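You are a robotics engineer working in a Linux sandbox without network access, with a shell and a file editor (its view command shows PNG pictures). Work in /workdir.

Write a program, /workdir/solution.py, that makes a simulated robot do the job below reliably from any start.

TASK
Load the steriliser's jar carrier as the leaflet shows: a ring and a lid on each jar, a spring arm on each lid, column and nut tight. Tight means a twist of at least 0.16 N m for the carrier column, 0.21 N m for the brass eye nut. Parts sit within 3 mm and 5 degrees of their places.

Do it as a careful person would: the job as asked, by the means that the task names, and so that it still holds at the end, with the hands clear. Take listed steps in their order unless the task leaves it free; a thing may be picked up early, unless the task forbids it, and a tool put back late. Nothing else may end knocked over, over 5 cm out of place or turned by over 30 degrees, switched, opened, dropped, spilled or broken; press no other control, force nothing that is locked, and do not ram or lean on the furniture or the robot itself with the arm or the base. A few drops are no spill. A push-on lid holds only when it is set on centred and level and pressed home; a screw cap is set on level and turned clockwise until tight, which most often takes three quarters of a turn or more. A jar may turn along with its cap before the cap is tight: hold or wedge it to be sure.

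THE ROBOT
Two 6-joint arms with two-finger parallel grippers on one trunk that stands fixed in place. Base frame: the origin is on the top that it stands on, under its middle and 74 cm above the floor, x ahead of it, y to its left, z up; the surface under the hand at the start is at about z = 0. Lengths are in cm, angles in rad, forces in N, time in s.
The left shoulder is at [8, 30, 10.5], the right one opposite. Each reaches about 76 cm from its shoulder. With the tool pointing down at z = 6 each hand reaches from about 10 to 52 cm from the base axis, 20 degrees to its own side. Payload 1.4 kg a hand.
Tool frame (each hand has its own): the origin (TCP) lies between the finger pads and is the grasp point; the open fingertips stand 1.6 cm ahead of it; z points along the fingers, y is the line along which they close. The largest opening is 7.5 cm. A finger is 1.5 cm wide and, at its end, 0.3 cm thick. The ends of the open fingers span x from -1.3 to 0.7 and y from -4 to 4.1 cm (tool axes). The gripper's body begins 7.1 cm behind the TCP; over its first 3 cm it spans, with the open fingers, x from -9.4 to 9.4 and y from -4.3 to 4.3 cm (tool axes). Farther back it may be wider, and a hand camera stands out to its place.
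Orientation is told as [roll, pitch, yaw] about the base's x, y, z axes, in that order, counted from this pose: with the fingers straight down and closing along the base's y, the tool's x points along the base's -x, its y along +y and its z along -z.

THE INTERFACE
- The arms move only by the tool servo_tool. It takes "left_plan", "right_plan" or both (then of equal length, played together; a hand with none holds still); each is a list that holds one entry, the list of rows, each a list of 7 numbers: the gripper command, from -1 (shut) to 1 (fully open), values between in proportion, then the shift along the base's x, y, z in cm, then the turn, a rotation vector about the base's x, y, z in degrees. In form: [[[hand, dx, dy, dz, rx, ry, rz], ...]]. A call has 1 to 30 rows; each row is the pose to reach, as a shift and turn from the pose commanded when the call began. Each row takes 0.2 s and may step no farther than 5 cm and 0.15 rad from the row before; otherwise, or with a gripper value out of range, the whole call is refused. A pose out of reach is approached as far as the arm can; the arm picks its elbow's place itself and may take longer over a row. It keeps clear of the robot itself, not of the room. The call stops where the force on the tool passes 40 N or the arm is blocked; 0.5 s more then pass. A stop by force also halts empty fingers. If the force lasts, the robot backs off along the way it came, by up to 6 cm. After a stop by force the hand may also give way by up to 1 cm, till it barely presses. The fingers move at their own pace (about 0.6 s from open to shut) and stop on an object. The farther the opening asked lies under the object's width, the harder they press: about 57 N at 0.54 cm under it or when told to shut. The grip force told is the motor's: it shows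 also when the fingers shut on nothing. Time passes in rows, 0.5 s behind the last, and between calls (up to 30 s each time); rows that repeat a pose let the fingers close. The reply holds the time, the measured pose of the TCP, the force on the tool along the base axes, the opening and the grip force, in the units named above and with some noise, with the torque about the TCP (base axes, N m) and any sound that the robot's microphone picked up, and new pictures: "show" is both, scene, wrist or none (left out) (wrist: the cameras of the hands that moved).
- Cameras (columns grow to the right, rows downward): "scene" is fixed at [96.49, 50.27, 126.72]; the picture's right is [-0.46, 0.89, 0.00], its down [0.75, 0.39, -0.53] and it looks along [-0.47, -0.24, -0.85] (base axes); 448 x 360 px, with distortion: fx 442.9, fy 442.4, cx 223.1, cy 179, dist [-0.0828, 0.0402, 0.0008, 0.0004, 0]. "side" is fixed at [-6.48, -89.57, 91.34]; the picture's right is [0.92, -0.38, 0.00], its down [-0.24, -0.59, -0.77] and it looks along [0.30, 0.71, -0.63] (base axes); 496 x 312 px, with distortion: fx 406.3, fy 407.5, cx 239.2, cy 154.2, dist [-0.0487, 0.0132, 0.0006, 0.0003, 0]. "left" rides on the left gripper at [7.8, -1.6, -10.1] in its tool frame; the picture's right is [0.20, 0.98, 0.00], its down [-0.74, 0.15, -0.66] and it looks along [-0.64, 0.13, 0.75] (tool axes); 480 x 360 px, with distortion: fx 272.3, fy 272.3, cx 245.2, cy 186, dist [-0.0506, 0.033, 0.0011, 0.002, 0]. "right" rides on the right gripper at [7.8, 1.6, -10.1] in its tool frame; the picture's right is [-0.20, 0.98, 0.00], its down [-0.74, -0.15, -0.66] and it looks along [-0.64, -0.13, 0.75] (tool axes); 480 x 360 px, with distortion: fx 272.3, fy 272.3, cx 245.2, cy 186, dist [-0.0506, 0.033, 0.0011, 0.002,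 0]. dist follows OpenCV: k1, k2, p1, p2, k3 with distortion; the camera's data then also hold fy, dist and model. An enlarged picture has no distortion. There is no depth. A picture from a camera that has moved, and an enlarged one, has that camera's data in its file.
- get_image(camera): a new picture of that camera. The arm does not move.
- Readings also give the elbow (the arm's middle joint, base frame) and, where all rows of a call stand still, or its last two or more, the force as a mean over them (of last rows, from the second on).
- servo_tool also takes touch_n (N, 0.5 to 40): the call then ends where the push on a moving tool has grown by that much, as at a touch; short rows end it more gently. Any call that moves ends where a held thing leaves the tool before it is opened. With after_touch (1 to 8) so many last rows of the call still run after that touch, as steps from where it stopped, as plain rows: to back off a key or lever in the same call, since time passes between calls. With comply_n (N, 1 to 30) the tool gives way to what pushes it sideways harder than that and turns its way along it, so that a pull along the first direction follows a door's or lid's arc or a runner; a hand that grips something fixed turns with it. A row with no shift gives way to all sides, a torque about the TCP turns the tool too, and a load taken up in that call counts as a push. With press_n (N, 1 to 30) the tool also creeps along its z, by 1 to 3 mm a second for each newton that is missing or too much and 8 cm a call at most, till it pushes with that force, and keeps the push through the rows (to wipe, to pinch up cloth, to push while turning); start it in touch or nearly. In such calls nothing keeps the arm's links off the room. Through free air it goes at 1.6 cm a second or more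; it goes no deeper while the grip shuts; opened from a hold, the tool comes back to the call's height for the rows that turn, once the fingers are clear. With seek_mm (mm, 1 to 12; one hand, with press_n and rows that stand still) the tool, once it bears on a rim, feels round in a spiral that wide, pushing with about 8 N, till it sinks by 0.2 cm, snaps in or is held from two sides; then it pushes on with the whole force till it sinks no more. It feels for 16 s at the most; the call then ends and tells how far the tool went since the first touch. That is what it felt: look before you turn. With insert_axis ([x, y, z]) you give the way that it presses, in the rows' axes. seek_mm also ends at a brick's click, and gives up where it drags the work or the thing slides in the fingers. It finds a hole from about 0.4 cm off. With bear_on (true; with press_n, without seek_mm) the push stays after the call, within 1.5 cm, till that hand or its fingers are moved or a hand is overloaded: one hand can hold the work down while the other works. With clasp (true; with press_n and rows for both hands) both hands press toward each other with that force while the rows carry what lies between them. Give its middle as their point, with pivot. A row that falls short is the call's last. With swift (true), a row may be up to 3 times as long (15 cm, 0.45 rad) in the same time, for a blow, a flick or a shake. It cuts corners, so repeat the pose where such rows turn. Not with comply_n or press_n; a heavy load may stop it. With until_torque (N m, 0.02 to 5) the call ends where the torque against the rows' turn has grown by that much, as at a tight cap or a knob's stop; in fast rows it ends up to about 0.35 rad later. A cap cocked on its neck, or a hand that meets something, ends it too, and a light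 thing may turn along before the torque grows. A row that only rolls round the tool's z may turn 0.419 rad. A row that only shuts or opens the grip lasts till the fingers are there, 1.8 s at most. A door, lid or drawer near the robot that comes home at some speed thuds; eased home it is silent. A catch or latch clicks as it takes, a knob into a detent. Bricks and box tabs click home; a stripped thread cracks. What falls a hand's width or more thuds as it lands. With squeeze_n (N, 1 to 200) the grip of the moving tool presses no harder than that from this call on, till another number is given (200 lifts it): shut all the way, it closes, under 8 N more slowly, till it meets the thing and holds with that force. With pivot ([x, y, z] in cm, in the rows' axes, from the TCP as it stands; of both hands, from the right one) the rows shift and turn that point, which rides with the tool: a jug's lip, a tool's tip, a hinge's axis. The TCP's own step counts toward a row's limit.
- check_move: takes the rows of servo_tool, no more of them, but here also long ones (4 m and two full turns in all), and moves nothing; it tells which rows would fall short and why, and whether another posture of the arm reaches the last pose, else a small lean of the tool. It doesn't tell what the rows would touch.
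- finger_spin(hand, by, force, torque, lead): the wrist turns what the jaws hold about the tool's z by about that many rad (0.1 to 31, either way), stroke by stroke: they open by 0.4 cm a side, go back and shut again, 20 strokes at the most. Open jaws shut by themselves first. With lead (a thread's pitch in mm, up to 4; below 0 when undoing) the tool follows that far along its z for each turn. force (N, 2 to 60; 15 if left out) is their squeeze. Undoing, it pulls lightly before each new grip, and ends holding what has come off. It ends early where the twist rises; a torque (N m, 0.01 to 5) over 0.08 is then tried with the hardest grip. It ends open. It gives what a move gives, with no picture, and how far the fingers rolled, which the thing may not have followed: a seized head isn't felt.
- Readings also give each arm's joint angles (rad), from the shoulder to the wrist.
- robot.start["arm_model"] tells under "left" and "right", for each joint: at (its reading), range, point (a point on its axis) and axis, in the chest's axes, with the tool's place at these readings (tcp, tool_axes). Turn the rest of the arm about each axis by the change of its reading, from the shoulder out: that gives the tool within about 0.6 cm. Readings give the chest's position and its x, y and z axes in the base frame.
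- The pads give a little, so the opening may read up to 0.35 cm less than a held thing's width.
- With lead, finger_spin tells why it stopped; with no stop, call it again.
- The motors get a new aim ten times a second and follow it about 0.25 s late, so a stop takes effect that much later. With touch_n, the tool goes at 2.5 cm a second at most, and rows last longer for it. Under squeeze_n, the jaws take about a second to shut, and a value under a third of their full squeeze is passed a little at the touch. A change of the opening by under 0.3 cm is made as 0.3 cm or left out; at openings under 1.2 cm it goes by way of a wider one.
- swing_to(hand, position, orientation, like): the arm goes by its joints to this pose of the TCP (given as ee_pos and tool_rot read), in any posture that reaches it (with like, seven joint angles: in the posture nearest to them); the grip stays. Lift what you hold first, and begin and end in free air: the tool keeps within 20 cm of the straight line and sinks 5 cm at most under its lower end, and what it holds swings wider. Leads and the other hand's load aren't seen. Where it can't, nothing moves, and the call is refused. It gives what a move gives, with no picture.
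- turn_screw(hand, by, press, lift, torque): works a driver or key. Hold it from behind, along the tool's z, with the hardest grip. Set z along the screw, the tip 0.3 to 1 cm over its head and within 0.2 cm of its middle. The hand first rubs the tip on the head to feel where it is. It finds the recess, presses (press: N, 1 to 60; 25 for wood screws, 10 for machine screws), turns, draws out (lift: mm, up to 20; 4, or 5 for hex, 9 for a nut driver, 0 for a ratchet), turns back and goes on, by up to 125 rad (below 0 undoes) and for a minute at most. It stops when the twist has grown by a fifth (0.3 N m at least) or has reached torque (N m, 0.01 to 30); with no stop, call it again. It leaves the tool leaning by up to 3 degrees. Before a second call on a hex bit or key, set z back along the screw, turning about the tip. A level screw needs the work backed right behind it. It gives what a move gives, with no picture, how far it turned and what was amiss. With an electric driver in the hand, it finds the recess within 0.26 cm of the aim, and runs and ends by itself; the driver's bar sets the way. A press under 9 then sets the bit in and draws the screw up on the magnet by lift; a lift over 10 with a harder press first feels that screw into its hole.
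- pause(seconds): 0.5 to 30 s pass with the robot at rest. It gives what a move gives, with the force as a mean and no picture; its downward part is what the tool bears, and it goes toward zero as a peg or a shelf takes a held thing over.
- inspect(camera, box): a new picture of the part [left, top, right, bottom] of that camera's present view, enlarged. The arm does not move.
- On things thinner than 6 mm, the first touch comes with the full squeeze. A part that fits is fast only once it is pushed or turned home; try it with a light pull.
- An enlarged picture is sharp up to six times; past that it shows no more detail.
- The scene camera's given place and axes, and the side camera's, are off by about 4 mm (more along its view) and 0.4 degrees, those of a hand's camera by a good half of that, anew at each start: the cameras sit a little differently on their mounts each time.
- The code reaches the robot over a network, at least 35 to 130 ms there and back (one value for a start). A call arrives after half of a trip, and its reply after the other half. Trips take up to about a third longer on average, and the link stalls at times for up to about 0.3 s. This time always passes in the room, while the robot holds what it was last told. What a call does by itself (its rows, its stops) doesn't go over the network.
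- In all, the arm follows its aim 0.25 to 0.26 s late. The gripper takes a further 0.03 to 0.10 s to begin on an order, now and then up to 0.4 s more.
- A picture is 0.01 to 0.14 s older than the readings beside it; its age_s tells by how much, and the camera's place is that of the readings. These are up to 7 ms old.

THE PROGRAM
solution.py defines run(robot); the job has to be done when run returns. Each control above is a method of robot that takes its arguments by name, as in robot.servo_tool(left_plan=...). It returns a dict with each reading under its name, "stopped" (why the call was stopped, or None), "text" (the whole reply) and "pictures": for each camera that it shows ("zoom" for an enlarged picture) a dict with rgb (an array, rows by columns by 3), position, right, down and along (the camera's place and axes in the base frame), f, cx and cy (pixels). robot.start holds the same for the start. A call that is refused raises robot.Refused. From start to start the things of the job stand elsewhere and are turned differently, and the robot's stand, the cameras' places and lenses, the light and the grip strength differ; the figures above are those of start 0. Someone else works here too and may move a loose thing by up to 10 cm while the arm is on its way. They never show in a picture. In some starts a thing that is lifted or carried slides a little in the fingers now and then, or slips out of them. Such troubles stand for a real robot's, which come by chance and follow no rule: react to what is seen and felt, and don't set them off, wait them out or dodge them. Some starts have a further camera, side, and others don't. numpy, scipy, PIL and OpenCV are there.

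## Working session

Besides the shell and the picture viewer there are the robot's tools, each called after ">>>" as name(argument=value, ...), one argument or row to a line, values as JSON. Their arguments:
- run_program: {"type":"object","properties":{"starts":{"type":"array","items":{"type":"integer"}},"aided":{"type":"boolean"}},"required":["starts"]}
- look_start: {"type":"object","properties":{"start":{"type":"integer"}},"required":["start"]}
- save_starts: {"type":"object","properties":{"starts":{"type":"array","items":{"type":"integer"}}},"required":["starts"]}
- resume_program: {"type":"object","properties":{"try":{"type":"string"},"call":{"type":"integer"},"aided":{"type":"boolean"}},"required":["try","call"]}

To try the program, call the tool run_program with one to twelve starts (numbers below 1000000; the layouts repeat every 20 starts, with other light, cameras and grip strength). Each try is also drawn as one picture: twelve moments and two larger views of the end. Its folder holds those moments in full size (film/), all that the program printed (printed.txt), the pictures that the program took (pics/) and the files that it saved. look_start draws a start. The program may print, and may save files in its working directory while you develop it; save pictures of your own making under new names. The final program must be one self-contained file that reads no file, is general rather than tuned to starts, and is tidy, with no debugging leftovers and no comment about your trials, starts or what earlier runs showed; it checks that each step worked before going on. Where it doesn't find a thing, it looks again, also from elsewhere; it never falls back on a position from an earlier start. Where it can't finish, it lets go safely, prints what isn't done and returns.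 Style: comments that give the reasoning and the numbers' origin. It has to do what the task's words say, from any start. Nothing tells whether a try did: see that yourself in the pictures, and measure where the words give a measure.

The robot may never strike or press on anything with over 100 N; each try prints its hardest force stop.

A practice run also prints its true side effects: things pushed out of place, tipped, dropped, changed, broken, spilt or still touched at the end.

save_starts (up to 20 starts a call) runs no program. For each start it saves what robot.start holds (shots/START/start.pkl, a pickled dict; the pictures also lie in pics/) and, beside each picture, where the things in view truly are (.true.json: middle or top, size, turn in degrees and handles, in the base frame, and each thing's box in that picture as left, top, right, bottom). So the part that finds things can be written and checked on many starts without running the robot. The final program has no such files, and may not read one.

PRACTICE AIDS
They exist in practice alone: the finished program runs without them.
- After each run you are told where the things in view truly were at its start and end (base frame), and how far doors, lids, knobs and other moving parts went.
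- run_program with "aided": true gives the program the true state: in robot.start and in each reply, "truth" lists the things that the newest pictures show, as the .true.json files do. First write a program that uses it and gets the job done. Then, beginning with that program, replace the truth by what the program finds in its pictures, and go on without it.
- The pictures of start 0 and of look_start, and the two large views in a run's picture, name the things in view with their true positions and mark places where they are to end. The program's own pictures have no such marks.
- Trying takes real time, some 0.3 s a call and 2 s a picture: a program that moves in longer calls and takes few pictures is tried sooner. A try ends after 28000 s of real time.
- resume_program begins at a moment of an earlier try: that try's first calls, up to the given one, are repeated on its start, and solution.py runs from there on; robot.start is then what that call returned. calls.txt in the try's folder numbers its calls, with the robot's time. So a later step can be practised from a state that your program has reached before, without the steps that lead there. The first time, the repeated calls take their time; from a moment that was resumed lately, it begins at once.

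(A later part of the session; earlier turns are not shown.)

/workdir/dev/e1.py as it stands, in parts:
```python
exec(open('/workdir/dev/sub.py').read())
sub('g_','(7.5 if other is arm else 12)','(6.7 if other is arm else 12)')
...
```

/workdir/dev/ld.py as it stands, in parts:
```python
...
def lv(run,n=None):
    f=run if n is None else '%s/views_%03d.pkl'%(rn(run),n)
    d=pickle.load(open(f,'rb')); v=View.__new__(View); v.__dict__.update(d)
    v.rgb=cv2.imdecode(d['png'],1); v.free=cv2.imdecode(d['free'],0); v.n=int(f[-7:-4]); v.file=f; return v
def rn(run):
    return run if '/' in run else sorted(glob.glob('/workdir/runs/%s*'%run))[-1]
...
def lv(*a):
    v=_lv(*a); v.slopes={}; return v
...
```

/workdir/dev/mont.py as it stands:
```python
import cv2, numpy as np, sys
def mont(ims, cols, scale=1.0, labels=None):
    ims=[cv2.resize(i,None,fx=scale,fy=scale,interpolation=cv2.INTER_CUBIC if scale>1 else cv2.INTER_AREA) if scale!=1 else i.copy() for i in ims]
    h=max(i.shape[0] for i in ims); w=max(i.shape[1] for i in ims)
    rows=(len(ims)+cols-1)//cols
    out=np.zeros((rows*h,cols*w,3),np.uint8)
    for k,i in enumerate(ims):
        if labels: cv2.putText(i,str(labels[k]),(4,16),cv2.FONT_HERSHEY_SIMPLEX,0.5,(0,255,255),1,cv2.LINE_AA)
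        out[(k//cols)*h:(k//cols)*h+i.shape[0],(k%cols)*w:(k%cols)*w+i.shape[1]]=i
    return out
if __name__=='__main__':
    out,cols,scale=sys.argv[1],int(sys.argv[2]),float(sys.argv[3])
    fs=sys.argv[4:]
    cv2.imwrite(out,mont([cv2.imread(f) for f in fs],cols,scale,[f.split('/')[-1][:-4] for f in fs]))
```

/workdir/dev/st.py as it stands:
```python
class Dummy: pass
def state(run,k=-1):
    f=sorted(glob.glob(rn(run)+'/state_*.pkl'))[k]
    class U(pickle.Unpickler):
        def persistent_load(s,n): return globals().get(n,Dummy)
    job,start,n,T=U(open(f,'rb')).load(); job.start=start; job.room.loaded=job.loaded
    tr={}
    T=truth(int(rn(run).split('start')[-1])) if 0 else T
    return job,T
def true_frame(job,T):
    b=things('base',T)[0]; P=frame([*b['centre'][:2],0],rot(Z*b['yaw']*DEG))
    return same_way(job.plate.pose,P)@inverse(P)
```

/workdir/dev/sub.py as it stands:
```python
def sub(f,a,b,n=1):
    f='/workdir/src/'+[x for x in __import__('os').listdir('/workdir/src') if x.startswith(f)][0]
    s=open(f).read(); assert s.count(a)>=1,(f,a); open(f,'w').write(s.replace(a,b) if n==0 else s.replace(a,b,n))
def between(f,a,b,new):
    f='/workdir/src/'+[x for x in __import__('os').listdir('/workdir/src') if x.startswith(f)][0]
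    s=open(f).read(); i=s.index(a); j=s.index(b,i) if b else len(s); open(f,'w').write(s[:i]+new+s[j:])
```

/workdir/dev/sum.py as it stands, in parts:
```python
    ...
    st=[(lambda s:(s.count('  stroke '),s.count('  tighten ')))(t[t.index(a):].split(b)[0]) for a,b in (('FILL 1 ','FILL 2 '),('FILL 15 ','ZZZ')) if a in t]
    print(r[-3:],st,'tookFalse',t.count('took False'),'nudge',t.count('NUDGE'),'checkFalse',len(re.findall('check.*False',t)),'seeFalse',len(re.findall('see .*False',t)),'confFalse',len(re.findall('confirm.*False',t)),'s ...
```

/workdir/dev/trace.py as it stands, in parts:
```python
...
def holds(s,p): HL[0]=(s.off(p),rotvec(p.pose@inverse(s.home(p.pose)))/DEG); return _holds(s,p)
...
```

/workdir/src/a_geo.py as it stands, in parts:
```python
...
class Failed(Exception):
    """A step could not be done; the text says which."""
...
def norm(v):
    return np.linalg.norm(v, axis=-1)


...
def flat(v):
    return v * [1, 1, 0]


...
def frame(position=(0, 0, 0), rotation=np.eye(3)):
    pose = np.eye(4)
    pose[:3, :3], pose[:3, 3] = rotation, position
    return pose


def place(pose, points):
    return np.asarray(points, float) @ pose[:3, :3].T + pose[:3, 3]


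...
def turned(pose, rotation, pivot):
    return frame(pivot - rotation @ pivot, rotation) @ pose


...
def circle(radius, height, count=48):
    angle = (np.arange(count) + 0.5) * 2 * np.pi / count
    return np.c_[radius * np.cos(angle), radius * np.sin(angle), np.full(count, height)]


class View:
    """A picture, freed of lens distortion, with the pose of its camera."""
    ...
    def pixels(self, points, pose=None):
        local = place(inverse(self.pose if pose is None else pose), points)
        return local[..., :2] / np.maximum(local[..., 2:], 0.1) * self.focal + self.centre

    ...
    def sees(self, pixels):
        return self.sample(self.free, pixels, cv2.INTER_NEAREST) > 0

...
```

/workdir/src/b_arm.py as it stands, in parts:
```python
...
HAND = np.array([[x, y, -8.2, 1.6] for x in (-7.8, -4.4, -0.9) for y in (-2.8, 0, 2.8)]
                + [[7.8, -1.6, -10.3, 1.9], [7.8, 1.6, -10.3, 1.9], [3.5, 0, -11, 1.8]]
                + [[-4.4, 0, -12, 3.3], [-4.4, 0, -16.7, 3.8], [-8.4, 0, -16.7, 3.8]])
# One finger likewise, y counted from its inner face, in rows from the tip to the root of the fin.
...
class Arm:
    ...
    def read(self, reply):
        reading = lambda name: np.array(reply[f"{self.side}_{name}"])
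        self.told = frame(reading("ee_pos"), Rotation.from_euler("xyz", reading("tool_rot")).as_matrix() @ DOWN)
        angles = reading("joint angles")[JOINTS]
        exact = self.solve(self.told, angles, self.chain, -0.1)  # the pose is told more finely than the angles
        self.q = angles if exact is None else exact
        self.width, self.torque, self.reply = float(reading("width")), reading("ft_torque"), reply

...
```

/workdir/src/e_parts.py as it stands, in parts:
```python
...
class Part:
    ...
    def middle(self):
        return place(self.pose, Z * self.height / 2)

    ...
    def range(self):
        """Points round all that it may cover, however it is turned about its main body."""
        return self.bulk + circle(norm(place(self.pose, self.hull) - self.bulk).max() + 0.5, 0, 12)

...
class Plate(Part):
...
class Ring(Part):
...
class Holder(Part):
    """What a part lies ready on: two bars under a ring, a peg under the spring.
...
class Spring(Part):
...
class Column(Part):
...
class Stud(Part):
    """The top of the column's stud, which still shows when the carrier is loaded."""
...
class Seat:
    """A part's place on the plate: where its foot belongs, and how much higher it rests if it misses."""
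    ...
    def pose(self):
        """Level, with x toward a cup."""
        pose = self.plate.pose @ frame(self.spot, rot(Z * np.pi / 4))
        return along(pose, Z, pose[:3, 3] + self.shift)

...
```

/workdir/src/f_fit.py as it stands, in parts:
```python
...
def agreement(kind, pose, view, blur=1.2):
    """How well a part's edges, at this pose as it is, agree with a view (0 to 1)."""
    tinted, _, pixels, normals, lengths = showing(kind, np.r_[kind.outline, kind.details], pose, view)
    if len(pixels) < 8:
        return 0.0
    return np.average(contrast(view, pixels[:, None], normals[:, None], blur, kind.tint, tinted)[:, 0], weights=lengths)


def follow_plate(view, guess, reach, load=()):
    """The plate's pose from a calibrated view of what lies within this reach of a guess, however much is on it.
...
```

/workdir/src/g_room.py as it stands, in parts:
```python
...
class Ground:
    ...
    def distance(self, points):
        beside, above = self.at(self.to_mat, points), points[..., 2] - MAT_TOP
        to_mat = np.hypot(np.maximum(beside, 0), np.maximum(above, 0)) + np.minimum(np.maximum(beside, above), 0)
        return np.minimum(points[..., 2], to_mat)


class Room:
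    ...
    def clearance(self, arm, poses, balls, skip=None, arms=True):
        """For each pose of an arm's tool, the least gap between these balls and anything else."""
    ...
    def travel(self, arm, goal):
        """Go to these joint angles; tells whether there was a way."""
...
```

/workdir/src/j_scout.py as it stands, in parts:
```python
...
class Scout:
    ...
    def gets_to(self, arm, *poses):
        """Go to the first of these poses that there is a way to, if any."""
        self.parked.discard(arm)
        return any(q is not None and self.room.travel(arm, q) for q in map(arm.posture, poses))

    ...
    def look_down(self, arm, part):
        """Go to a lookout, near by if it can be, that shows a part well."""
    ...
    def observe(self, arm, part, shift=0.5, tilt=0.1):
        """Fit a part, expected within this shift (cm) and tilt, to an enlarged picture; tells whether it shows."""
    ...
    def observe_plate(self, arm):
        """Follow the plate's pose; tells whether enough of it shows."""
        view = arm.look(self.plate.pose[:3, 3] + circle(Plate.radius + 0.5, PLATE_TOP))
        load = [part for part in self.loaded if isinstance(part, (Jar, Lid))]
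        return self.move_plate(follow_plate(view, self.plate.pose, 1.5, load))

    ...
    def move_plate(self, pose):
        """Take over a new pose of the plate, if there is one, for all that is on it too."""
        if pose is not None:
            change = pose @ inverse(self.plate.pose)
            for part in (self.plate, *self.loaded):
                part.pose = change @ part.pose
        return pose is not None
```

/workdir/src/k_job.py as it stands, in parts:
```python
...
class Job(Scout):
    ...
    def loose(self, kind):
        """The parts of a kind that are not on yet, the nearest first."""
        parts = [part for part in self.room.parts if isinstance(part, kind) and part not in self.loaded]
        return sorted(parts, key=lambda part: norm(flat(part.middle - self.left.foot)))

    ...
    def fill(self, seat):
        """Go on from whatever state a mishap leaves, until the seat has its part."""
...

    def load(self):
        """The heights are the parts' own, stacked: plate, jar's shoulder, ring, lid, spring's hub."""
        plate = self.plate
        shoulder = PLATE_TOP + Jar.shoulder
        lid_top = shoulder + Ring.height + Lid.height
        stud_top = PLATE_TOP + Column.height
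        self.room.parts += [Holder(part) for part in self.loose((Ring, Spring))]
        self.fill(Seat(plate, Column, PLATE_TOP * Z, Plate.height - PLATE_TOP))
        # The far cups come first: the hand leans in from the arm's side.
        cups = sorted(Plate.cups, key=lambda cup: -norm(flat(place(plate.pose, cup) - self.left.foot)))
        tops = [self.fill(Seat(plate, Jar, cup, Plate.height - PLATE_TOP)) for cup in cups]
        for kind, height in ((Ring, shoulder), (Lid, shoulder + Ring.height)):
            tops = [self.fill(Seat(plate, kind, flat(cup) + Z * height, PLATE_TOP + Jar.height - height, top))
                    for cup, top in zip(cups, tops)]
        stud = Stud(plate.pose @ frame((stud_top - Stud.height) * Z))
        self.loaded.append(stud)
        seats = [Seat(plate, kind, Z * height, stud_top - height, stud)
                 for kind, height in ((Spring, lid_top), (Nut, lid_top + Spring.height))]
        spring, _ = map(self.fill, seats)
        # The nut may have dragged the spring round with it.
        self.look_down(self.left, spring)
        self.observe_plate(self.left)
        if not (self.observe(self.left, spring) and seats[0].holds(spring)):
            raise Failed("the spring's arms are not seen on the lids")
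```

>>> resume_program(
  try="062_start210",
  call=718,
  aided=true,
)

```text
start 210: the program ran to its end; ended at 1313 s after 0 calls; force stops 0; side effects: none; picture: runs/063_start210/film.png
truly, at the start (base frame, cm): round carrier base middle [25.8, 24.6, 1.0], turned -95.0 degrees; small cherry jar middle [19.2, 65.9, 4.3], turned 12.0 degrees; rubber jar ring middle [21.7, 3.8, 1.8], turned -94.0 degrees; glass jar lid middle [30.0, -6.3, 1.5], turned -94.0 degrees; small cherry jar middle [21.8, 56.5, 4.3], turned -90.0 degrees; rubber jar ring middle [21.0, -5.7, 1.8], turned -94.0 degrees; glass jar lid middle [29.0, -19.2, 1.5], turned 147.0 degrees; small cherry jar middle [27.5, 64.6, 4.3], turned 130.0 degrees; rubber jar ring middle [20.4, -15.2, 1.8], turned -94.0 degrees; glass jar lid middle [39.6, 2.5, 1.5], turned -94.0 degrees; small cherry jar middle [39.8, 65.5, 4.3], turned -90.0 degrees; rubber jar ring middle [30.7, 3.1, 1.8], turned -94.0 degrees; glass jar lid middle [40.8, -10.6, 1.5], turned 0.0 degrees; four-armed lid spring middle [35.3, 40.6, 1.5], turned 52.0 degrees; carrier column middle [8.2, 47.5, 1.4], turned 177.0 degrees; brass eye nut middle [41.8, -18.0, 2.2], turned 99.0 degrees
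truly, at the end (base frame, cm): round carrier base middle [25.9, 24.6, 1.0], turned -95.0 degrees; small cherry jar middle [30.9, 28.6, 4.3], turned -70.0 degrees; rubber jar ring middle [30.1, 19.7, 6.9], turned 26.0 degrees; glass jar lid middle [29.9, 19.7, 7.7], turned -41.0 degrees; small cherry jar middle [30.0, 19.7, 4.3], turned -50.0 degrees; rubber jar ring middle [21.0, 20.5, 7.0], turned 114.0 degrees; glass jar lid middle [21.7, 29.4, 7.7], turned -173.0 degrees; small cherry jar middle [21.0, 20.5, 4.3], turned 65.0 degrees; rubber jar ring middle [21.9, 29.4, 6.9], turned -4.0 degrees; glass jar lid middle [30.8, 28.6, 7.7], turned -69.0 degrees; small cherry jar middle [21.8, 29.4, 4.3], turned 173.0 degrees; rubber jar ring middle [30.9, 28.6, 6.9], turned 176.0 degrees; glass jar lid middle [20.9, 20.5, 7.7], turned 84.0 degrees; four-armed lid spring middle [25.8, 24.5, 9.1], turned 40.0 degrees; carrier column middle [25.9, 24.6, 6.1], turned -14.0 degrees; brass eye nut middle [14.2, 0.7, 1.4], turned 145.0 degrees
1312.7 [16.67, 5.08, 6.83] [-0.126, -0.759, -2.047] [16.04, -52.71, 20.71]
```

```bash
sed -n 716,742p /workdir/runs/062_start210/calls.txt | tr '\n' ';' | sed 's/servo_tool/S/g'
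```

```text
716 1308.3 s S;717 1312.6 s S;718 1312.7 s inspect;719 1315.0 s S;720 1317.0 s S;721 1318.8 s S;722 1318.9 s inspect;723 1320.8 s S;724 1322.4 s S;725 1324.8 s S;726 1326.7 s S;727 1326.8 s inspect;728 1335.0 s S;729 1341.6 s S;730 1341.7 s inspect;731 1343.8 s S;732 1345.2 s S;733 1347.0 s S;734 1348.3 s S;735 1349.7 s S;736 1352.3 s S;737 1352.4 s inspect;738 1353.5 s S;739 1356.5 s S;740 1356.6 s inspect;741 1358.8 s S;742 1358.8 s inspect;
```

>>> resume_program(
  try="062_start210",
  call=727,
  aided=true,
)

```text
start 210: the program ran to its end; ended at 1327 s after 0 calls; force stops 0; side effects: carrier nut is still touched; picture: runs/064_start210/film.png
truly, at the start (base frame, cm): round carrier base middle [25.8, 24.6, 1.0], turned -95.0 degrees; small cherry jar middle [19.2, 65.9, 4.3], turned 12.0 degrees; rubber jar ring middle [21.7, 3.8, 1.8], turned -94.0 degrees; glass jar lid middle [30.0, -6.3, 1.5], turned -94.0 degrees; small cherry jar middle [21.8, 56.5, 4.3], turned -90.0 degrees; rubber jar ring middle [21.0, -5.7, 1.8], turned -94.0 degrees; glass jar lid middle [29.0, -19.2, 1.5], turned 147.0 degrees; small cherry jar middle [27.5, 64.6, 4.3], turned 130.0 degrees; rubber jar ring middle [20.4, -15.2, 1.8], turned -94.0 degrees; glass jar lid middle [39.6, 2.5, 1.5], turned -94.0 degrees; small cherry jar middle [39.8, 65.5, 4.3], turned -90.0 degrees; rubber jar ring middle [30.7, 3.1, 1.8], turned -94.0 degrees; glass jar lid middle [40.8, -10.6, 1.5], turned 0.0 degrees; four-armed lid spring middle [35.3, 40.6, 1.5], turned 52.0 degrees; carrier column middle [8.2, 47.5, 1.4], turned 177.0 degrees; brass eye nut middle [41.8, -18.0, 2.2], turned 99.0 degrees
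truly, at the end (base frame, cm): round carrier base middle [25.9, 24.6, 1.0], turned -95.0 degrees; small cherry jar middle [30.9, 28.6, 4.3], turned -70.0 degrees; rubber jar ring middle [30.1, 19.7, 6.9], turned 26.0 degrees; glass jar lid middle [29.9, 19.7, 7.7], turned -41.0 degrees; small cherry jar middle [30.0, 19.7, 4.3], turned -50.0 degrees; rubber jar ring middle [21.4, 16.9, 4.9], turned 116.0 degrees; glass jar lid middle [21.7, 29.4, 7.7], turned -173.0 degrees; small cherry jar middle [21.1, 19.5, 4.3], turned 20.0 degrees; rubber jar ring middle [21.9, 29.4, 6.9], turned -4.0 degrees; glass jar lid middle [30.8, 28.6, 7.7], turned -69.0 degrees; small cherry jar middle [21.8, 29.4, 4.3], turned 173.0 degrees; rubber jar ring middle [30.9, 28.6, 6.9], turned 176.0 degrees; four-armed lid spring middle [25.9, 24.7, 9.1], turned 43.0 degrees; carrier column middle [25.9, 24.6, 6.1], turned -14.0 degrees; brass eye nut middle [14.2, 0.5, 3.7], turned 142.0 degrees; board of jar lids middle [30.0, -6.3, 0.8], turned -94.0 degrees
1326.8 [14.45, 0.96, 4.3] [-0.052, -0.78, -2.175] [16.02, -52.67, 20.61]
```

```bash
cd /workdir; cat > solution.py <<'E'
import numpy as np, cv2, pickle
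def run(robot):
    s=robot.start; print(s['clock'], s['left_ee_pos'], s['left_tool_rot'], s['right_ee_pos'], list(s['pictures']))
    out={}
    for cam in ('scene','side'):
        try: p=robot.get_image(camera=cam)['pictures'][cam]
        except Exception as e: print(e); continue
        d=np.array([21,16,9.])-p['position']; u=np.array([d@p['right'],d@p['down']])/(d@p['along'])*p['f']+[p['cx'],p['cy']]
        h,w=p['rgb'].shape[:2]; sz=np.array([w,h])/5
        r=robot.inspect(camera=cam,box=[int(x) for x in (*(u-sz/2),*(u+sz/2))]); out[cam]=r['pictures']['zoom']
        cv2.imwrite('my_%s.png'%cam,out[cam]['rgb'][:,:,::-1])
    pickle.dump((out,{k:v for k,v in r.items() if k!='pictures'}),open('o.pkl','wb'))
E
```

```text
(no output)
```

>>> resume_program(
  try="062_start210",
  call=718,
)

```text
start 210: the program ran to its end; ended at 1313 s after 4 calls; force stops 0; side effects: none; picture: runs/065_start210/film.png
truly, at the start (base frame, cm): round carrier base middle [25.8, 24.6, 1.0], turned -95.0 degrees; small cherry jar middle [19.2, 65.9, 4.3], turned 12.0 degrees; rubber jar ring middle [21.7, 3.8, 1.8], turned -94.0 degrees; glass jar lid middle [30.0, -6.3, 1.5], turned -94.0 degrees; small cherry jar middle [21.8, 56.5, 4.3], turned -90.0 degrees; rubber jar ring middle [21.0, -5.7, 1.8], turned -94.0 degrees; glass jar lid middle [29.0, -19.2, 1.5], turned 147.0 degrees; small cherry jar middle [27.5, 64.6, 4.3], turned 130.0 degrees; rubber jar ring middle [20.4, -15.2, 1.8], turned -94.0 degrees; glass jar lid middle [39.6, 2.5, 1.5], turned -94.0 degrees; small cherry jar middle [39.8, 65.5, 4.3], turned -90.0 degrees; rubber jar ring middle [30.7, 3.1, 1.8], turned -94.0 degrees; glass jar lid middle [40.8, -10.6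, 1.5], turned 0.0 degrees; four-armed lid spring middle [35.3, 40.6, 1.5], turned 52.0 degrees; carrier column middle [8.2, 47.5, 1.4], turned 177.0 degrees; brass eye nut middle [41.8, -18.0, 2.2], turned 99.0 degrees
truly, at the end (base frame, cm): round carrier base middle [25.9, 24.6, 1.0], turned -95.0 degrees; small cherry jar middle [30.9, 28.6, 4.3], turned -70.0 degrees; rubber jar ring middle [30.1, 19.7, 6.9], turned 26.0 degrees; glass jar lid middle [29.9, 19.7, 7.7], turned -41.0 degrees; small cherry jar middle [30.0, 19.7, 4.3], turned -50.0 degrees; rubber jar ring middle [21.0, 20.5, 6.9], turned 114.0 degrees; glass jar lid middle [21.7, 29.4, 7.7], turned -173.0 degrees; small cherry jar middle [21.0, 20.5, 4.3], turned 65.0 degrees; rubber jar ring middle [21.9, 29.4, 6.9], turned -4.0 degrees; glass jar lid middle [30.8, 28.6, 7.7], turned -69.0 degrees; small cherry jar middle [21.8, 29.4, 4.3], turned 173.0 degrees; rubber jar ring middle [30.9, 28.6, 6.9], turned 176.0 degrees; glass jar lid middle [20.9, 20.5, 7.7], turned 84.0 degrees; four-armed lid spring middle [25.8, 24.5, 9.1], turned 40.0 degrees; carrier column middle [25.9, 24.6, 6.1], turned -14.0 degrees; brass eye nut middle [14.2, 0.7, 1.4], turned 145.0 degrees
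1312.7 [16.68, 5.1, 6.82] [-0.125, -0.759, -2.047] [16.03, -52.72, 20.74] ['zoom']
```

```bash
cd /workdir; cat > dev/t28.py <<'E'
exec(open('/workdir/dev/ld.py').read())
out,r=pickle.load(open('runs/065_start210/o.pkl','rb'))
T=frame(r['left_ee_pos'],Rotation.from_euler('xyz',r['left_tool_rot']).as_matrix()@DOWN); print(T)
ims=[]
for cam,p in out.items():
    v=View(p); im=cv2.resize(v.rgb[:,:,::-1],None,fx=1.5,fy=1.5,interpolation=cv2.INTER_CUBIC); im2=im.copy()
    for b in HAND:
        c=place(T,b[:3]); u=v.pixels(c)*1.5; cv2.circle(im2,tuple(u.round().astype(int)),int(1.5*b[3]*v.focal[0]/norm(c-v.pose[:3,3])),(0,255,255),1)
    ims+=[cv2.resize(im,(700,500)),cv2.resize(im2,(700,500))]
cv2.imwrite('v/a.png',mont(ims,2,1.0,['']*4))
E
python3 dev/t28.py
```

```text
Traceback (most recent call last):
  File "/workdir/dev/t28.py", line 3, in <module>
    T=frame(r['left_ee_pos'],Rotation.from_euler('xyz',r['left_tool_rot']).as_matrix()@DOWN); print(T)
            ~^^^^^^^^^^^^^^^
KeyError: 'left_ee_pos'
```

View /workdir/v/a.png

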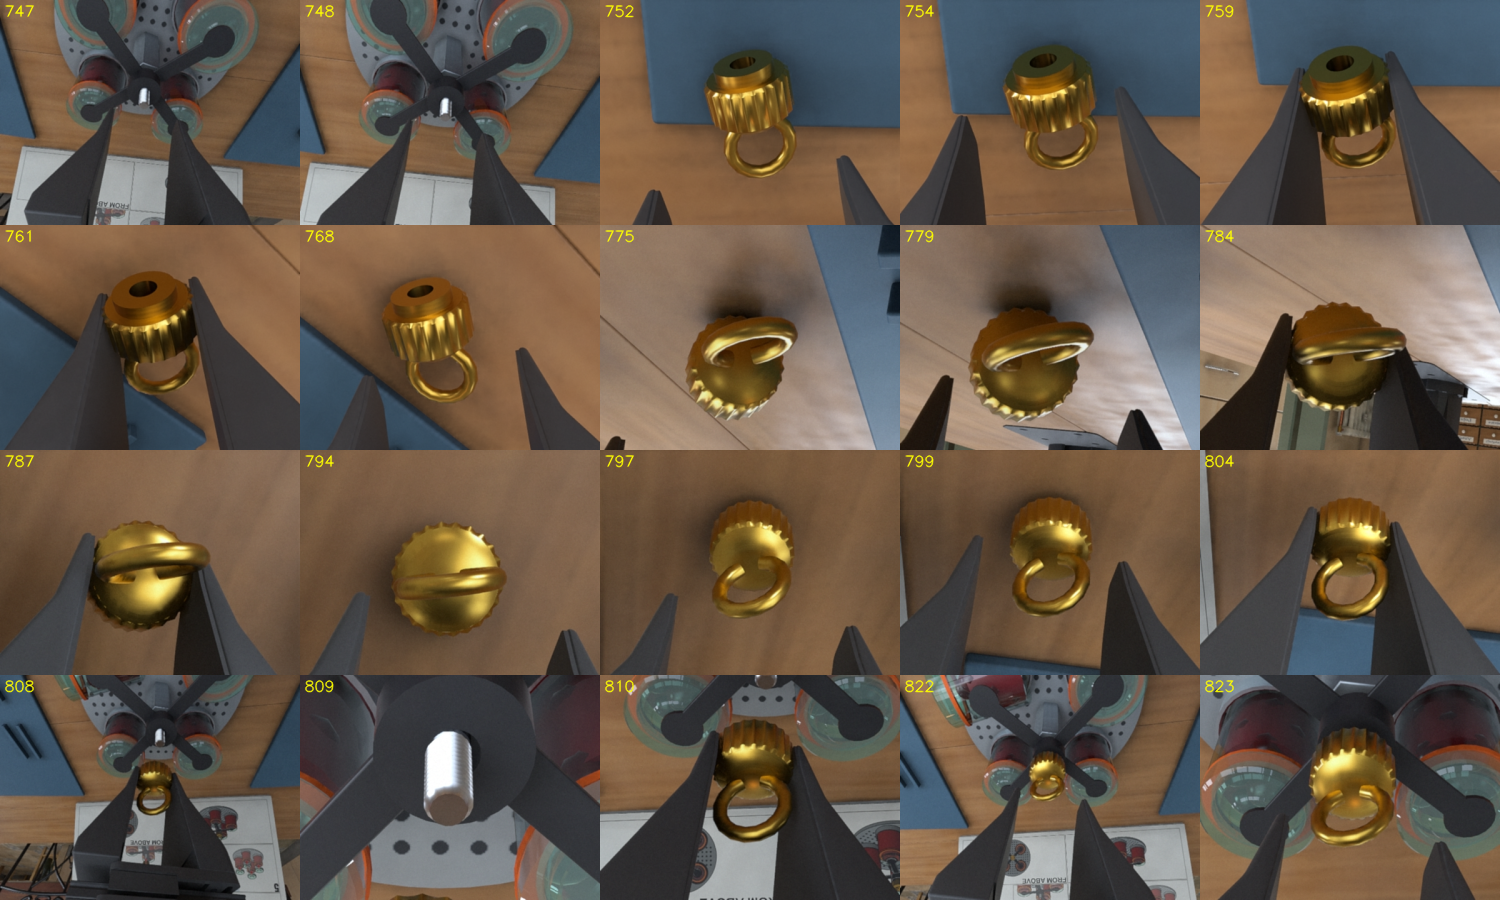

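```bash
cd /workdir; sed -i "s/r\['left_ee_pos'\]/[16.68,5.1,6.82]/; s/r\['left_tool_rot'\]/[-0.125,-0.759,-2.047]/" dev/t28.py; python3 dev/t28.py && cp v/a.png v/c.png
```

```text
[[ 0.33  0.84 -0.42 16.68]
 [ 0.64 -0.53 -0.55  5.1 ]
 [-0.69 -0.09 -0.72  6.82]
 [ 0.    0.    0.    1.  ]]
```

View /workdir/v/c.png

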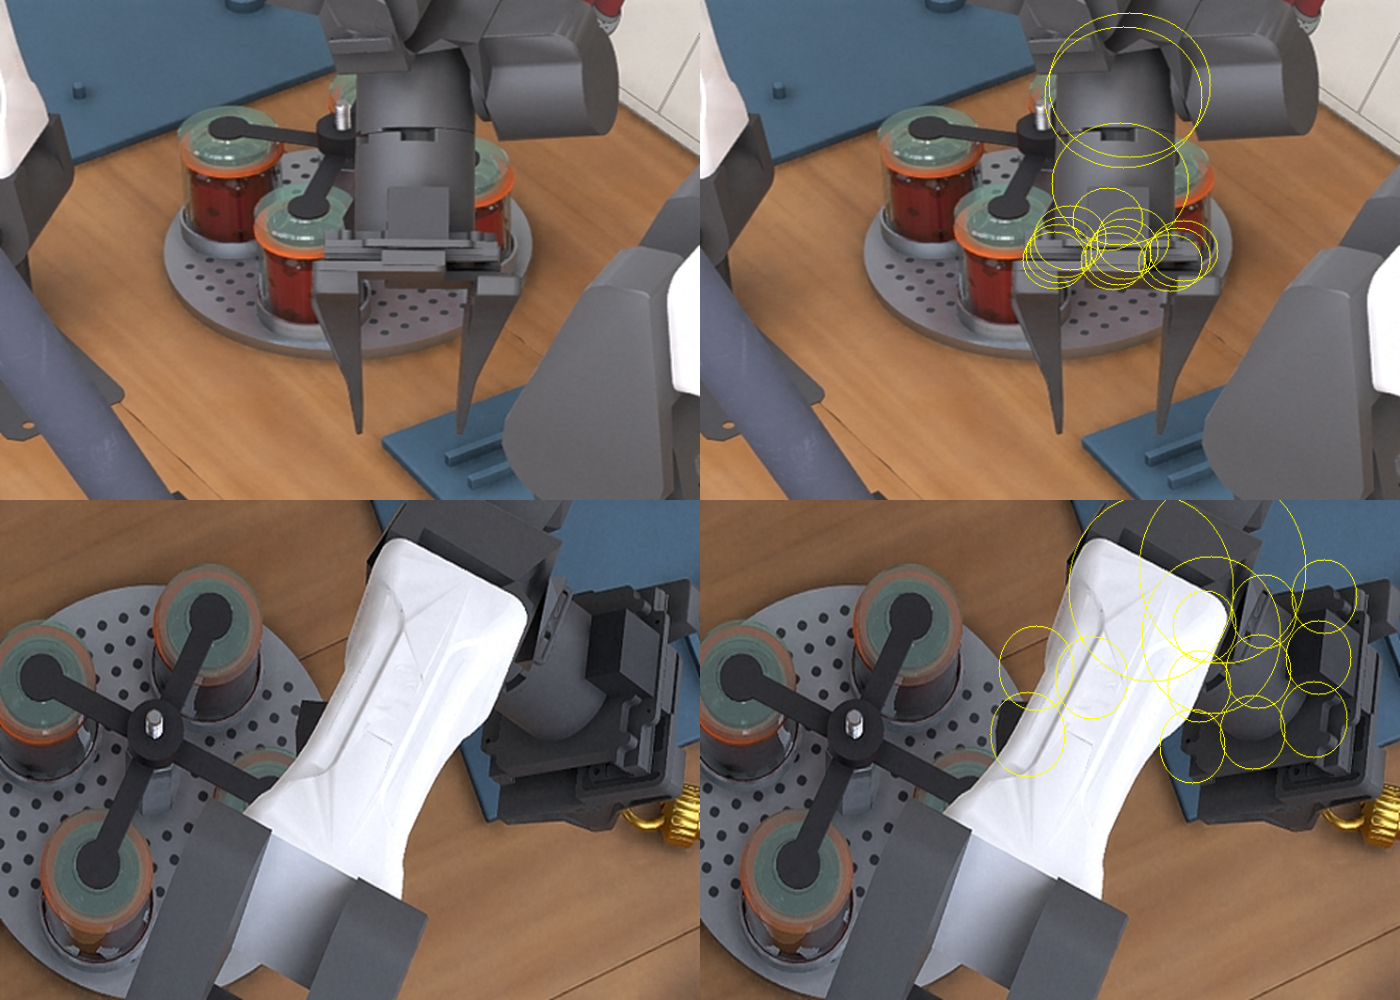

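```bash
cd /workdir; cat > solution.py <<'E'
import numpy as np, cv2, pickle
def run(robot):
    out=[]
    z=np.array([-.42,-.55,-.72])
    for i in range(7):
        r=robot.servo_tool(left_plan=[[[0.2,*(z*(0.8 if i else 0.01)).tolist(),0,0,0]]*2])
        ps=[]
        for cam in ('scene','side'):
            if not i: globals()[cam]=robot.get_image(camera=cam)['pictures'][cam]
            p=globals()[cam]
            d=np.array([21,17,8.])-p['position']; u=np.array([d@p['right'],d@p['down']])/(d@p['along'])*p['f']+[p['cx'],p['cy']]
            h,w=p['rgb'].shape[:2]; sz=np.array([w,h])/6
            q=robot.inspect(camera=cam,box=[int(x) for x in (*(u-sz/2),*(u+sz/2))]); ps.append(q['pictures']['zoom'])
        print(r['left_ee_pos'],r['left_tool_rot'],r['left_wrist_force'],[(t['name'][-3:],t['centre'],t.get('tilt')) for t in q['truth'] if np.hypot(t['centre'][0]-21,t['centre'][1]-19)<4])
        out.append((ps,{k:v for k,v in r.items() if k!='pictures'}))
    pickle.dump(out,open('o.pkl','wb'))
E
```

```text
(no output)
```

>>> resume_program(
  try="062_start210",
  call=718,
  aided=true,
)

```text
start 210: the program ran to its end; ended at 1321 s after 23 calls; force stops 0; side effects: none; picture: runs/066_start210/film.png
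truly, at the start (base frame, cm): round carrier base middle [25.8, 24.6, 1.0], turned -95.0 degrees; small cherry jar middle [19.2, 65.9, 4.3], turned 12.0 degrees; rubber jar ring middle [21.7, 3.8, 1.8], turned -94.0 degrees; glass jar lid middle [30.0, -6.3, 1.5], turned -94.0 degrees; small cherry jar middle [21.8, 56.5, 4.3], turned -90.0 degrees; rubber jar ring middle [21.0, -5.7, 1.8], turned -94.0 degrees; glass jar lid middle [29.0, -19.2, 1.5], turned 147.0 degrees; small cherry jar middle [27.5, 64.6, 4.3], turned 130.0 degrees; rubber jar ring middle [20.4, -15.2, 1.8], turned -94.0 degrees; glass jar lid middle [39.6, 2.5, 1.5], turned -94.0 degrees; small cherry jar middle [39.8, 65.5, 4.3], turned -90.0 degrees; rubber jar ring middle [30.7, 3.1, 1.8], turned -94.0 degrees; glass jar lid middle [40.8, -10.6, 1.5], turned 0.0 degrees; four-armed lid spring middle [35.3, 40.6, 1.5], turned 52.0 degrees; carrier column middle [8.2, 47.5, 1.4], turned 177.0 degrees; brass eye nut middle [41.8, -18.0, 2.2], turned 99.0 degrees
truly, at the end (base frame, cm): round carrier base middle [25.9, 24.6, 1.0], turned -95.0 degrees; small cherry jar middle [30.9, 28.6, 4.3], turned -70.0 degrees; rubber jar ring middle [30.1, 19.7, 6.9], turned 26.0 degrees; glass jar lid middle [29.9, 19.7, 7.7], turned -41.0 degrees; small cherry jar middle [30.0, 19.7, 4.3], turned -50.0 degrees; rubber jar ring middle [21.0, 20.5, 6.9], turned 114.0 degrees; glass jar lid middle [21.7, 29.4, 7.7], turned -173.0 degrees; small cherry jar middle [21.0, 20.5, 4.3], turned 65.0 degrees; rubber jar ring middle [21.9, 29.4, 6.9], turned -4.0 degrees; glass jar lid middle [30.8, 28.6, 7.7], turned -69.0 degrees; small cherry jar middle [21.8, 29.4, 4.3], turned 173.0 degrees; rubber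 jar ring middle [30.9, 28.6, 6.9], turned 176.0 degrees; glass jar lid middle [20.9, 20.5, 7.7], turned 84.0 degrees; four-armed lid spring middle [25.8, 24.5, 9.1], turned 40.0 degrees; carrier column middle [25.9, 24.6, 6.1], turned -14.0 degrees; brass eye nut middle [14.2, 0.7, 1.4], turned 145.0 degrees
[17.06, 4.65, 6.7] [-0.075, -0.77, -2.098] [1.8, -1.1, 1.8] [('ing', [21.0, 20.5, 6.9], 0), ('jar', [21.0, 20.5, 4.3], 0), ('lid', [20.9, 20.5, 7.7], 0)]
[17.0, 4.22, 6.29] [-0.04, -0.779, -2.133] [3.1, 0.7, 1.1] [('ing', [21.0, 20.5, 6.9], 0), ('jar', [21.0, 20.5, 4.3], 0), ('lid', [20.9, 20.5, 7.7], 0)]
[16.62, 3.67, 5.92] [-0.026, -0.788, -2.149] [1.4, 0.0, 2.4] [('ing', [21.0, 20.5, 6.9], 0), ('jar', [21.0, 20.5, 4.3], 0), ('lid', [20.9, 20.5, 7.7], 0)]
[16.26, 3.02, 5.43] [-0.028, -0.792, -2.15] [1.4, 0.4, 3.4] [('ing', [21.0, 20.5, 6.9], 0), ('jar', [21.0, 20.5, 4.3], 0), ('lid', [20.9, 20.5, 7.7], 0)]
[15.73, 2.59, 4.83] [-0.031, -0.799, -2.149] [1.1, 1.2, 1.7] [('ing', [21.0, 20.5, 6.9], 0), ('jar', [21.0, 20.5, 4.3], 0), ('lid', [20.9, 20.5, 7.7], 0)]
[15.43, 2.08, 4.35] [-0.035, -0.805, -2.148] [0.9, 0.7, 2.5] [('ing', [21.0, 20.5, 6.9], 0), ('jar', [21.0, 20.5, 4.3], 0), ('lid', [20.9, 20.5, 7.7], 0)]
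[14.97, 1.48, 3.81] [-0.04, -0.81, -2.147] [0.5, 1.4, 2.8] [('ing', [21.0, 20.5, 6.9], 0), ('jar', [21.0, 20.5, 4.3], 0), ('lid', [20.9, 20.5, 7.7], 0)]
```

```bash
cd /workdir; cat > dev/t29.py <<'E'
exec(open('/workdir/dev/ld.py').read())
lid=Lid(frame([20.9,20.5,7.05])); jar=Jar(frame([21,20.5,.8]))
for p,r in (([16.68,5.1,6.82],[-0.125,-0.759,-2.047]),([17.06,4.65,6.7],[-0.075,-0.77,-2.098]),([17.0,4.22,6.29],[-0.04,-0.779,-2.133]),([16.62,3.67,5.92],[-0.026,-0.788,-2.149]),([16.26,3.02,5.43],[-0.028,-0.792,-2.15]),([15.73,2.59,4.83],[-0.031,-0.799,-2.149])):
    T=frame(p,Rotation.from_euler('xyz',r).as_matrix()@DOWN); c=place(T,HAND[:,:3]); g=np.minimum(lid.distance(c),jar.distance(c))-HAND[:,3]
    print(g.min().round(2),g.argmin(),c[g.argmin()])
E
python3 dev/t29.py; grep -n "gets_to\|self.go(" src/*.py | cut -c1-150
```

```text
-0.35 9 [22.29 16.64  9.01]
0.18 9 [22.8  16.16  8.73]
0.57 9 [22.83 15.7   8.18]
1.0 9 [22.52 15.14  7.68]
1.55 9 [22.19 14.48  7.14]
1.88 9 [21.68 14.05  6.45]
src/j_scout.py:19:    def gets_to(self, arm, *poses):
src/j_scout.py:25:        if not self.gets_to(arm, *poses):
src/j_scout.py:30:            self.go(arm, arm.leaning(arm.foot + 24 * heading(np.sign(arm.foot[1]) * 65 * DEG) + 20 * Z, 15 * DEG))
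src/j_scout.py:45:            self.go(arm, arm.leaning(arm.foot + reach * outward + height * Z, 8 * DEG))
src/j_scout.py:150:        self.go(arm, *tools[np.argsort(-worth)[:3]])
src/k_job.py:127:        if not self.gets_to(arm, *(tool(back) for back in (6, 4.5, part.clear))):
src/k_job.py:182:            self.go(arm, tool(2.4), tool(1.5))
src/k_job.py:228:                self.go(arm, shifted(tool, 0.6 * Z), tool)
src/k_job.py:284:        self.go(arm, *(drawn_back(tool, back) for back in (4, 2.5)))
src/k_job.py:320:        self.go(arm, *(drawn_back(first, back) for back in (4.5, 3.3, 2)))
```

```bash
cd /workdir; cat > dev/t30.py <<'E'
exec(open('/workdir/dev/ld.py').read())
out=pickle.load(open('runs/066_start210/o.pkl','rb'))
ims=[cv2.resize(o[0][k]['rgb'][:,:,::-1],(500,350)) for k in (0,1) for o in (out[0],out[2],out[5])]
cv2.imwrite('v/c.png',mont(ims,3,1.0,['']*6))
print(out[0][1]['text'][:900])
E
python3 dev/t30.py
```

```text
clock: 1313.7
left_ee_pos: [17.06, 4.65, 6.7]
left_tool_rot: [-0.075, -0.77, -2.098]
left_wrist_force: [1.8, -1.1, 1.8]
left_ft_torque: [0.11, 0.01, 0.04]
left_width: 4.52
left_finger_force: 0.0
left_joint angles: [0.853, -0.101, 0.0, 2.229, 0.803, 0.822, -1.19]
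left_elbow: [5.58, 30.49, 36.81]
right_ee_pos: [16.03, -52.72, 20.73]
right_tool_rot: [0.036, -0.333, -1.138]
right_wrist_force: [-0.4, -0.8, 1.7]
right_ft_torque: [0.0, 0.01, -0.02]
right_width: 3.98
right_finger_force: 0.1
right_joint angles: [-1.182, -0.178, 0.0, 1.651, 1.335, 1.52, -0.042]
right_elbow: [5.0, -27.5, 36.51]
left joints allow a turn about the tool's z of: [0.698, -3.491]
chest position: [0.0, -0.0, 10.51]
chest axes: [[1.0, 0.0, 0.0], [0.0, 1.0, 0.0], [0.0, 0.0, 1.0]]
```

View /workdir/v/c.png

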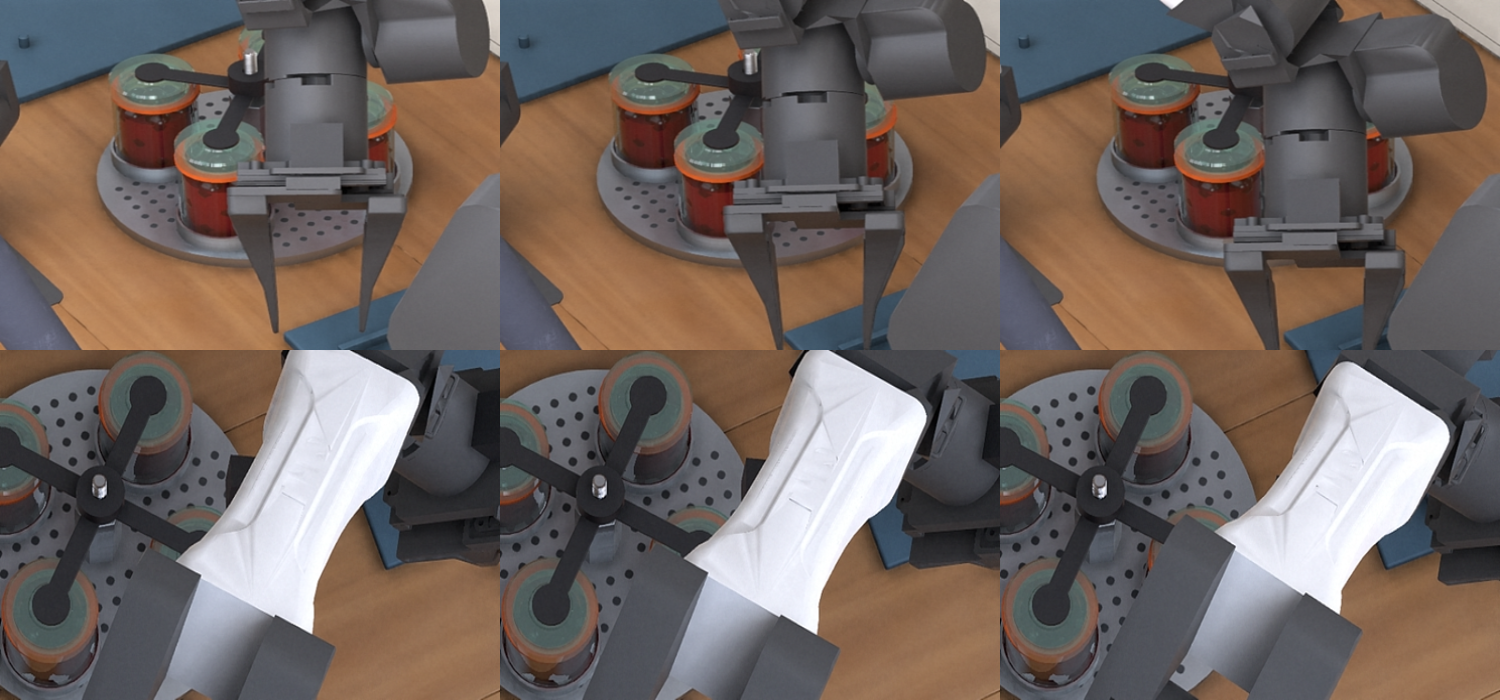

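```bash
cd /workdir; python3 - <<'E'
exec(open('dev/sub.py').read())
between('j_','    def gets_to(','    def go(','''    def gets_to(self, arm, *poses):
        """Go to the first of these poses that there is a way to, if any; none may be more cramped than the last."""
        self.parked.discard(arm)
        gaps = self.room.clearance(arm, poses, arm.balls, arm.held)
        roomy = (pose for pose, gap in zip(poses, gaps) if gap > min(1.0, gaps[-1] - 0.1))
        return any(q is not None and self.room.travel(arm, q) for q in map(arm.posture, roomy))

''')
sub('b_','''                + [[7.8, -1.6, -10.3, 1.9], [7.8, 1.6, -10.3, 1.9], [3.5, 0, -11, 1.8]]
                + [[-4.4, 0, -12, 3.3], [-4.4, 0, -16.7, 3.8], [-8.4, 0, -16.7, 3.8]])''','''                + [[x, y, z, 1.9] for x, z in ((7.8, -10.3), (8.5, -11.2)) for y in (-1.6, 1.6)]
                + [[3.5, 0, -11, 1.8], [-4.4, 0, -12, 3.3], [-4.4, 0, -16.7, 3.8], [-8.4, 0, -16.7, 3.8]])''')
between('k_','    def load(self):',None,'''    def still_holds(self, seat):
        self.look_down(self.left, seat.part)
        self.observe_plate(self.left)
        part = seat.kind(seat.part.pose)
        return self.observe(self.left, part) and seat.holds(part)

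    def load(self):
        """The heights are the parts' own, stacked: plate, jar's shoulder, ring, lid, spring's hub."""
        plate = self.plate
        shoulder = PLATE_TOP + Jar.shoulder
        lid_top = shoulder + Ring.height + Lid.height
        stud_top = PLATE_TOP + Column.height
        self.room.parts += [Holder(part) for part in self.loose((Ring, Spring))]
        self.fill(Seat(plate, Column, PLATE_TOP * Z, Plate.height - PLATE_TOP))
        # The far cups come first: the hand leans in from the arm's side.
        cups = sorted(Plate.cups, key=lambda cup: -norm(flat(place(plate.pose, cup) - self.left.foot)))
        seats = [Seat(plate, Jar, cup, Plate.height - PLATE_TOP) for cup in cups]
        tops = [self.fill(seat) for seat in seats]
        for kind, height in ((Ring, shoulder), (Lid, shoulder + Ring.height)):
            seats = [Seat(plate, kind, flat(cup) + Z * height, PLATE_TOP + Jar.height - height, top)
                     for cup, top in zip(cups, tops)]
            tops = [self.fill(seat) for seat in seats]
        stud = Stud(plate.pose @ frame((stud_top - Stud.height) * Z))
        self.loaded.append(stud)
        for kind, height in ((Spring, lid_top), (Nut, lid_top + Spring.height)):
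            seats.append(Seat(plate, kind, Z * height, stud_top - height, stud))
            self.fill(seats[-1])
        # A jar may have been knocked since it got its lid, and the nut may have dragged the spring round.
        for seat in seats[:-1]:
            if not any(self.still_holds(seat) for _ in range(3)):
                raise Failed(f"a {seat.kind.name} is no longer seen in its place")
''')
E
cat > dev/t31.py <<'E'
exec(open('/workdir/dev/ld.py').read()); exec(open('/workdir/dev/st.py').read())
class A:
    held=None
    def __init__(s,v): s.v=v
    def look(s,*a): return s.v
for k in range(176,188):
    run='061_start%d'%k; job,T=state(run,-1); fs=sorted(glob.glob(rn(run)+'/views_*.pkl')); v=lv(fs[-1])
    pl=follow_plate(lv(fs[-2]),job.plate.pose,1.5,[p for p in job.loaded if isinstance(p,(Jar,Lid))]); job.move_plate(pl)
    out=[]
    for turn in (0,45):
        o=[]
        for l in [p for p in job.loaded if isinstance(p,Lid)]:
            pose=turned(l.pose,rot(Z*turn*DEG),job.plate.middle); p=Lid(pose)
            if v.sees(v.pixels(p.range)).mean()<.6: continue
            ok=job.observe(A(v),p); a=agreement(Lid,p.pose,v)
            o.append('%s%.2f/%.1f/%.0f'%('+' if ok and norm(flat(p.middle-Lid(pose).middle))<.45 and abs(p.middle[2]-Lid(pose).middle[2])<.45 and between(p.axis,Z)<5*DEG else '-',a,norm(p.middle-Lid(pose).middle),between(p.axis,Z)/DEG))
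        out.append(' '.join(o))
    print(k,' || '.join(out))
E
python3 dev/t31.py
```

```text
176 +0.44/0.2/0 +0.41/0.2/0 +0.51/0.3/1 +0.44/0.2/0 || +0.17/0.2/1 -0.13/0.0/0 -0.29/1.6/2 +0.22/0.2/0
177 +0.38/0.2/1 +0.45/0.2/0 +0.50/0.3/0 +0.50/0.1/1 || +0.16/0.2/1 -0.29/1.0/0 +0.17/0.2/0 +0.18/0.3/0
178 +0.40/0.2/0 +0.39/0.2/1 +0.49/0.2/0 +0.49/0.2/0 || +0.19/0.3/2 -0.13/0.0/0 +0.24/0.2/0 +0.19/0.2/0
179 +0.41/0.3/0 +0.47/0.2/0 +0.41/0.2/0 +0.44/0.3/1 || +0.23/0.2/0 +0.17/0.2/0 +0.21/0.2/0 +0.18/0.3/0
180 +0.40/0.2/1 +0.43/0.3/1 +0.51/0.4/1 +0.48/0.3/1 || -0.39/1.3/4 -0.13/0.0/1 +0.25/0.2/1 +0.17/0.2/1
181 +0.37/0.1/3 +0.41/0.2/4 +0.41/0.1/1 +0.45/0.1/0 || +0.23/0.2/1 -0.26/0.8/16 +0.18/0.0/1 +0.23/0.2/0
182 +0.43/0.2/0 +0.46/0.2/0 +0.47/0.1/3 +0.51/0.1/0 || -0.23/1.3/1 +0.15/0.2/0 +0.19/0.2/0 +0.17/0.0/2
183 -0.41/0.1/5 +0.41/0.2/0 +0.47/0.2/0 +0.52/0.2/0 || +0.24/0.3/0 -0.13/0.0/0 +0.18/0.1/0 +0.17/0.2/0
184 +0.40/0.2/1 +0.43/0.1/1 +0.49/0.3/1 +0.45/0.2/1 || +0.22/0.2/1 +0.21/0.5/1 +0.17/0.1/1 +0.17/0.1/1
185 +0.38/0.2/3 +0.42/0.2/0 +0.48/0.2/1 +0.51/0.2/1 || +0.16/0.2/0 -0.26/1.1/0 +0.18/0.3/0 +0.17/0.3/0
186 +0.45/0.4/1 +0.41/0.2/0 +0.48/0.2/1 +0.52/0.1/0 || +0.16/0.2/0 -0.12/0.0/0 -0.29/1.1/1 +0.17/0.2/3
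187 -0.39/0.3/7 +0.45/0.3/1 +0.48/0.4/1 +0.46/0.2/0 || -0.36/1.2/7 +0.16/0.0/0 +0.23/0.1/1 +0.17/0.2/0
```

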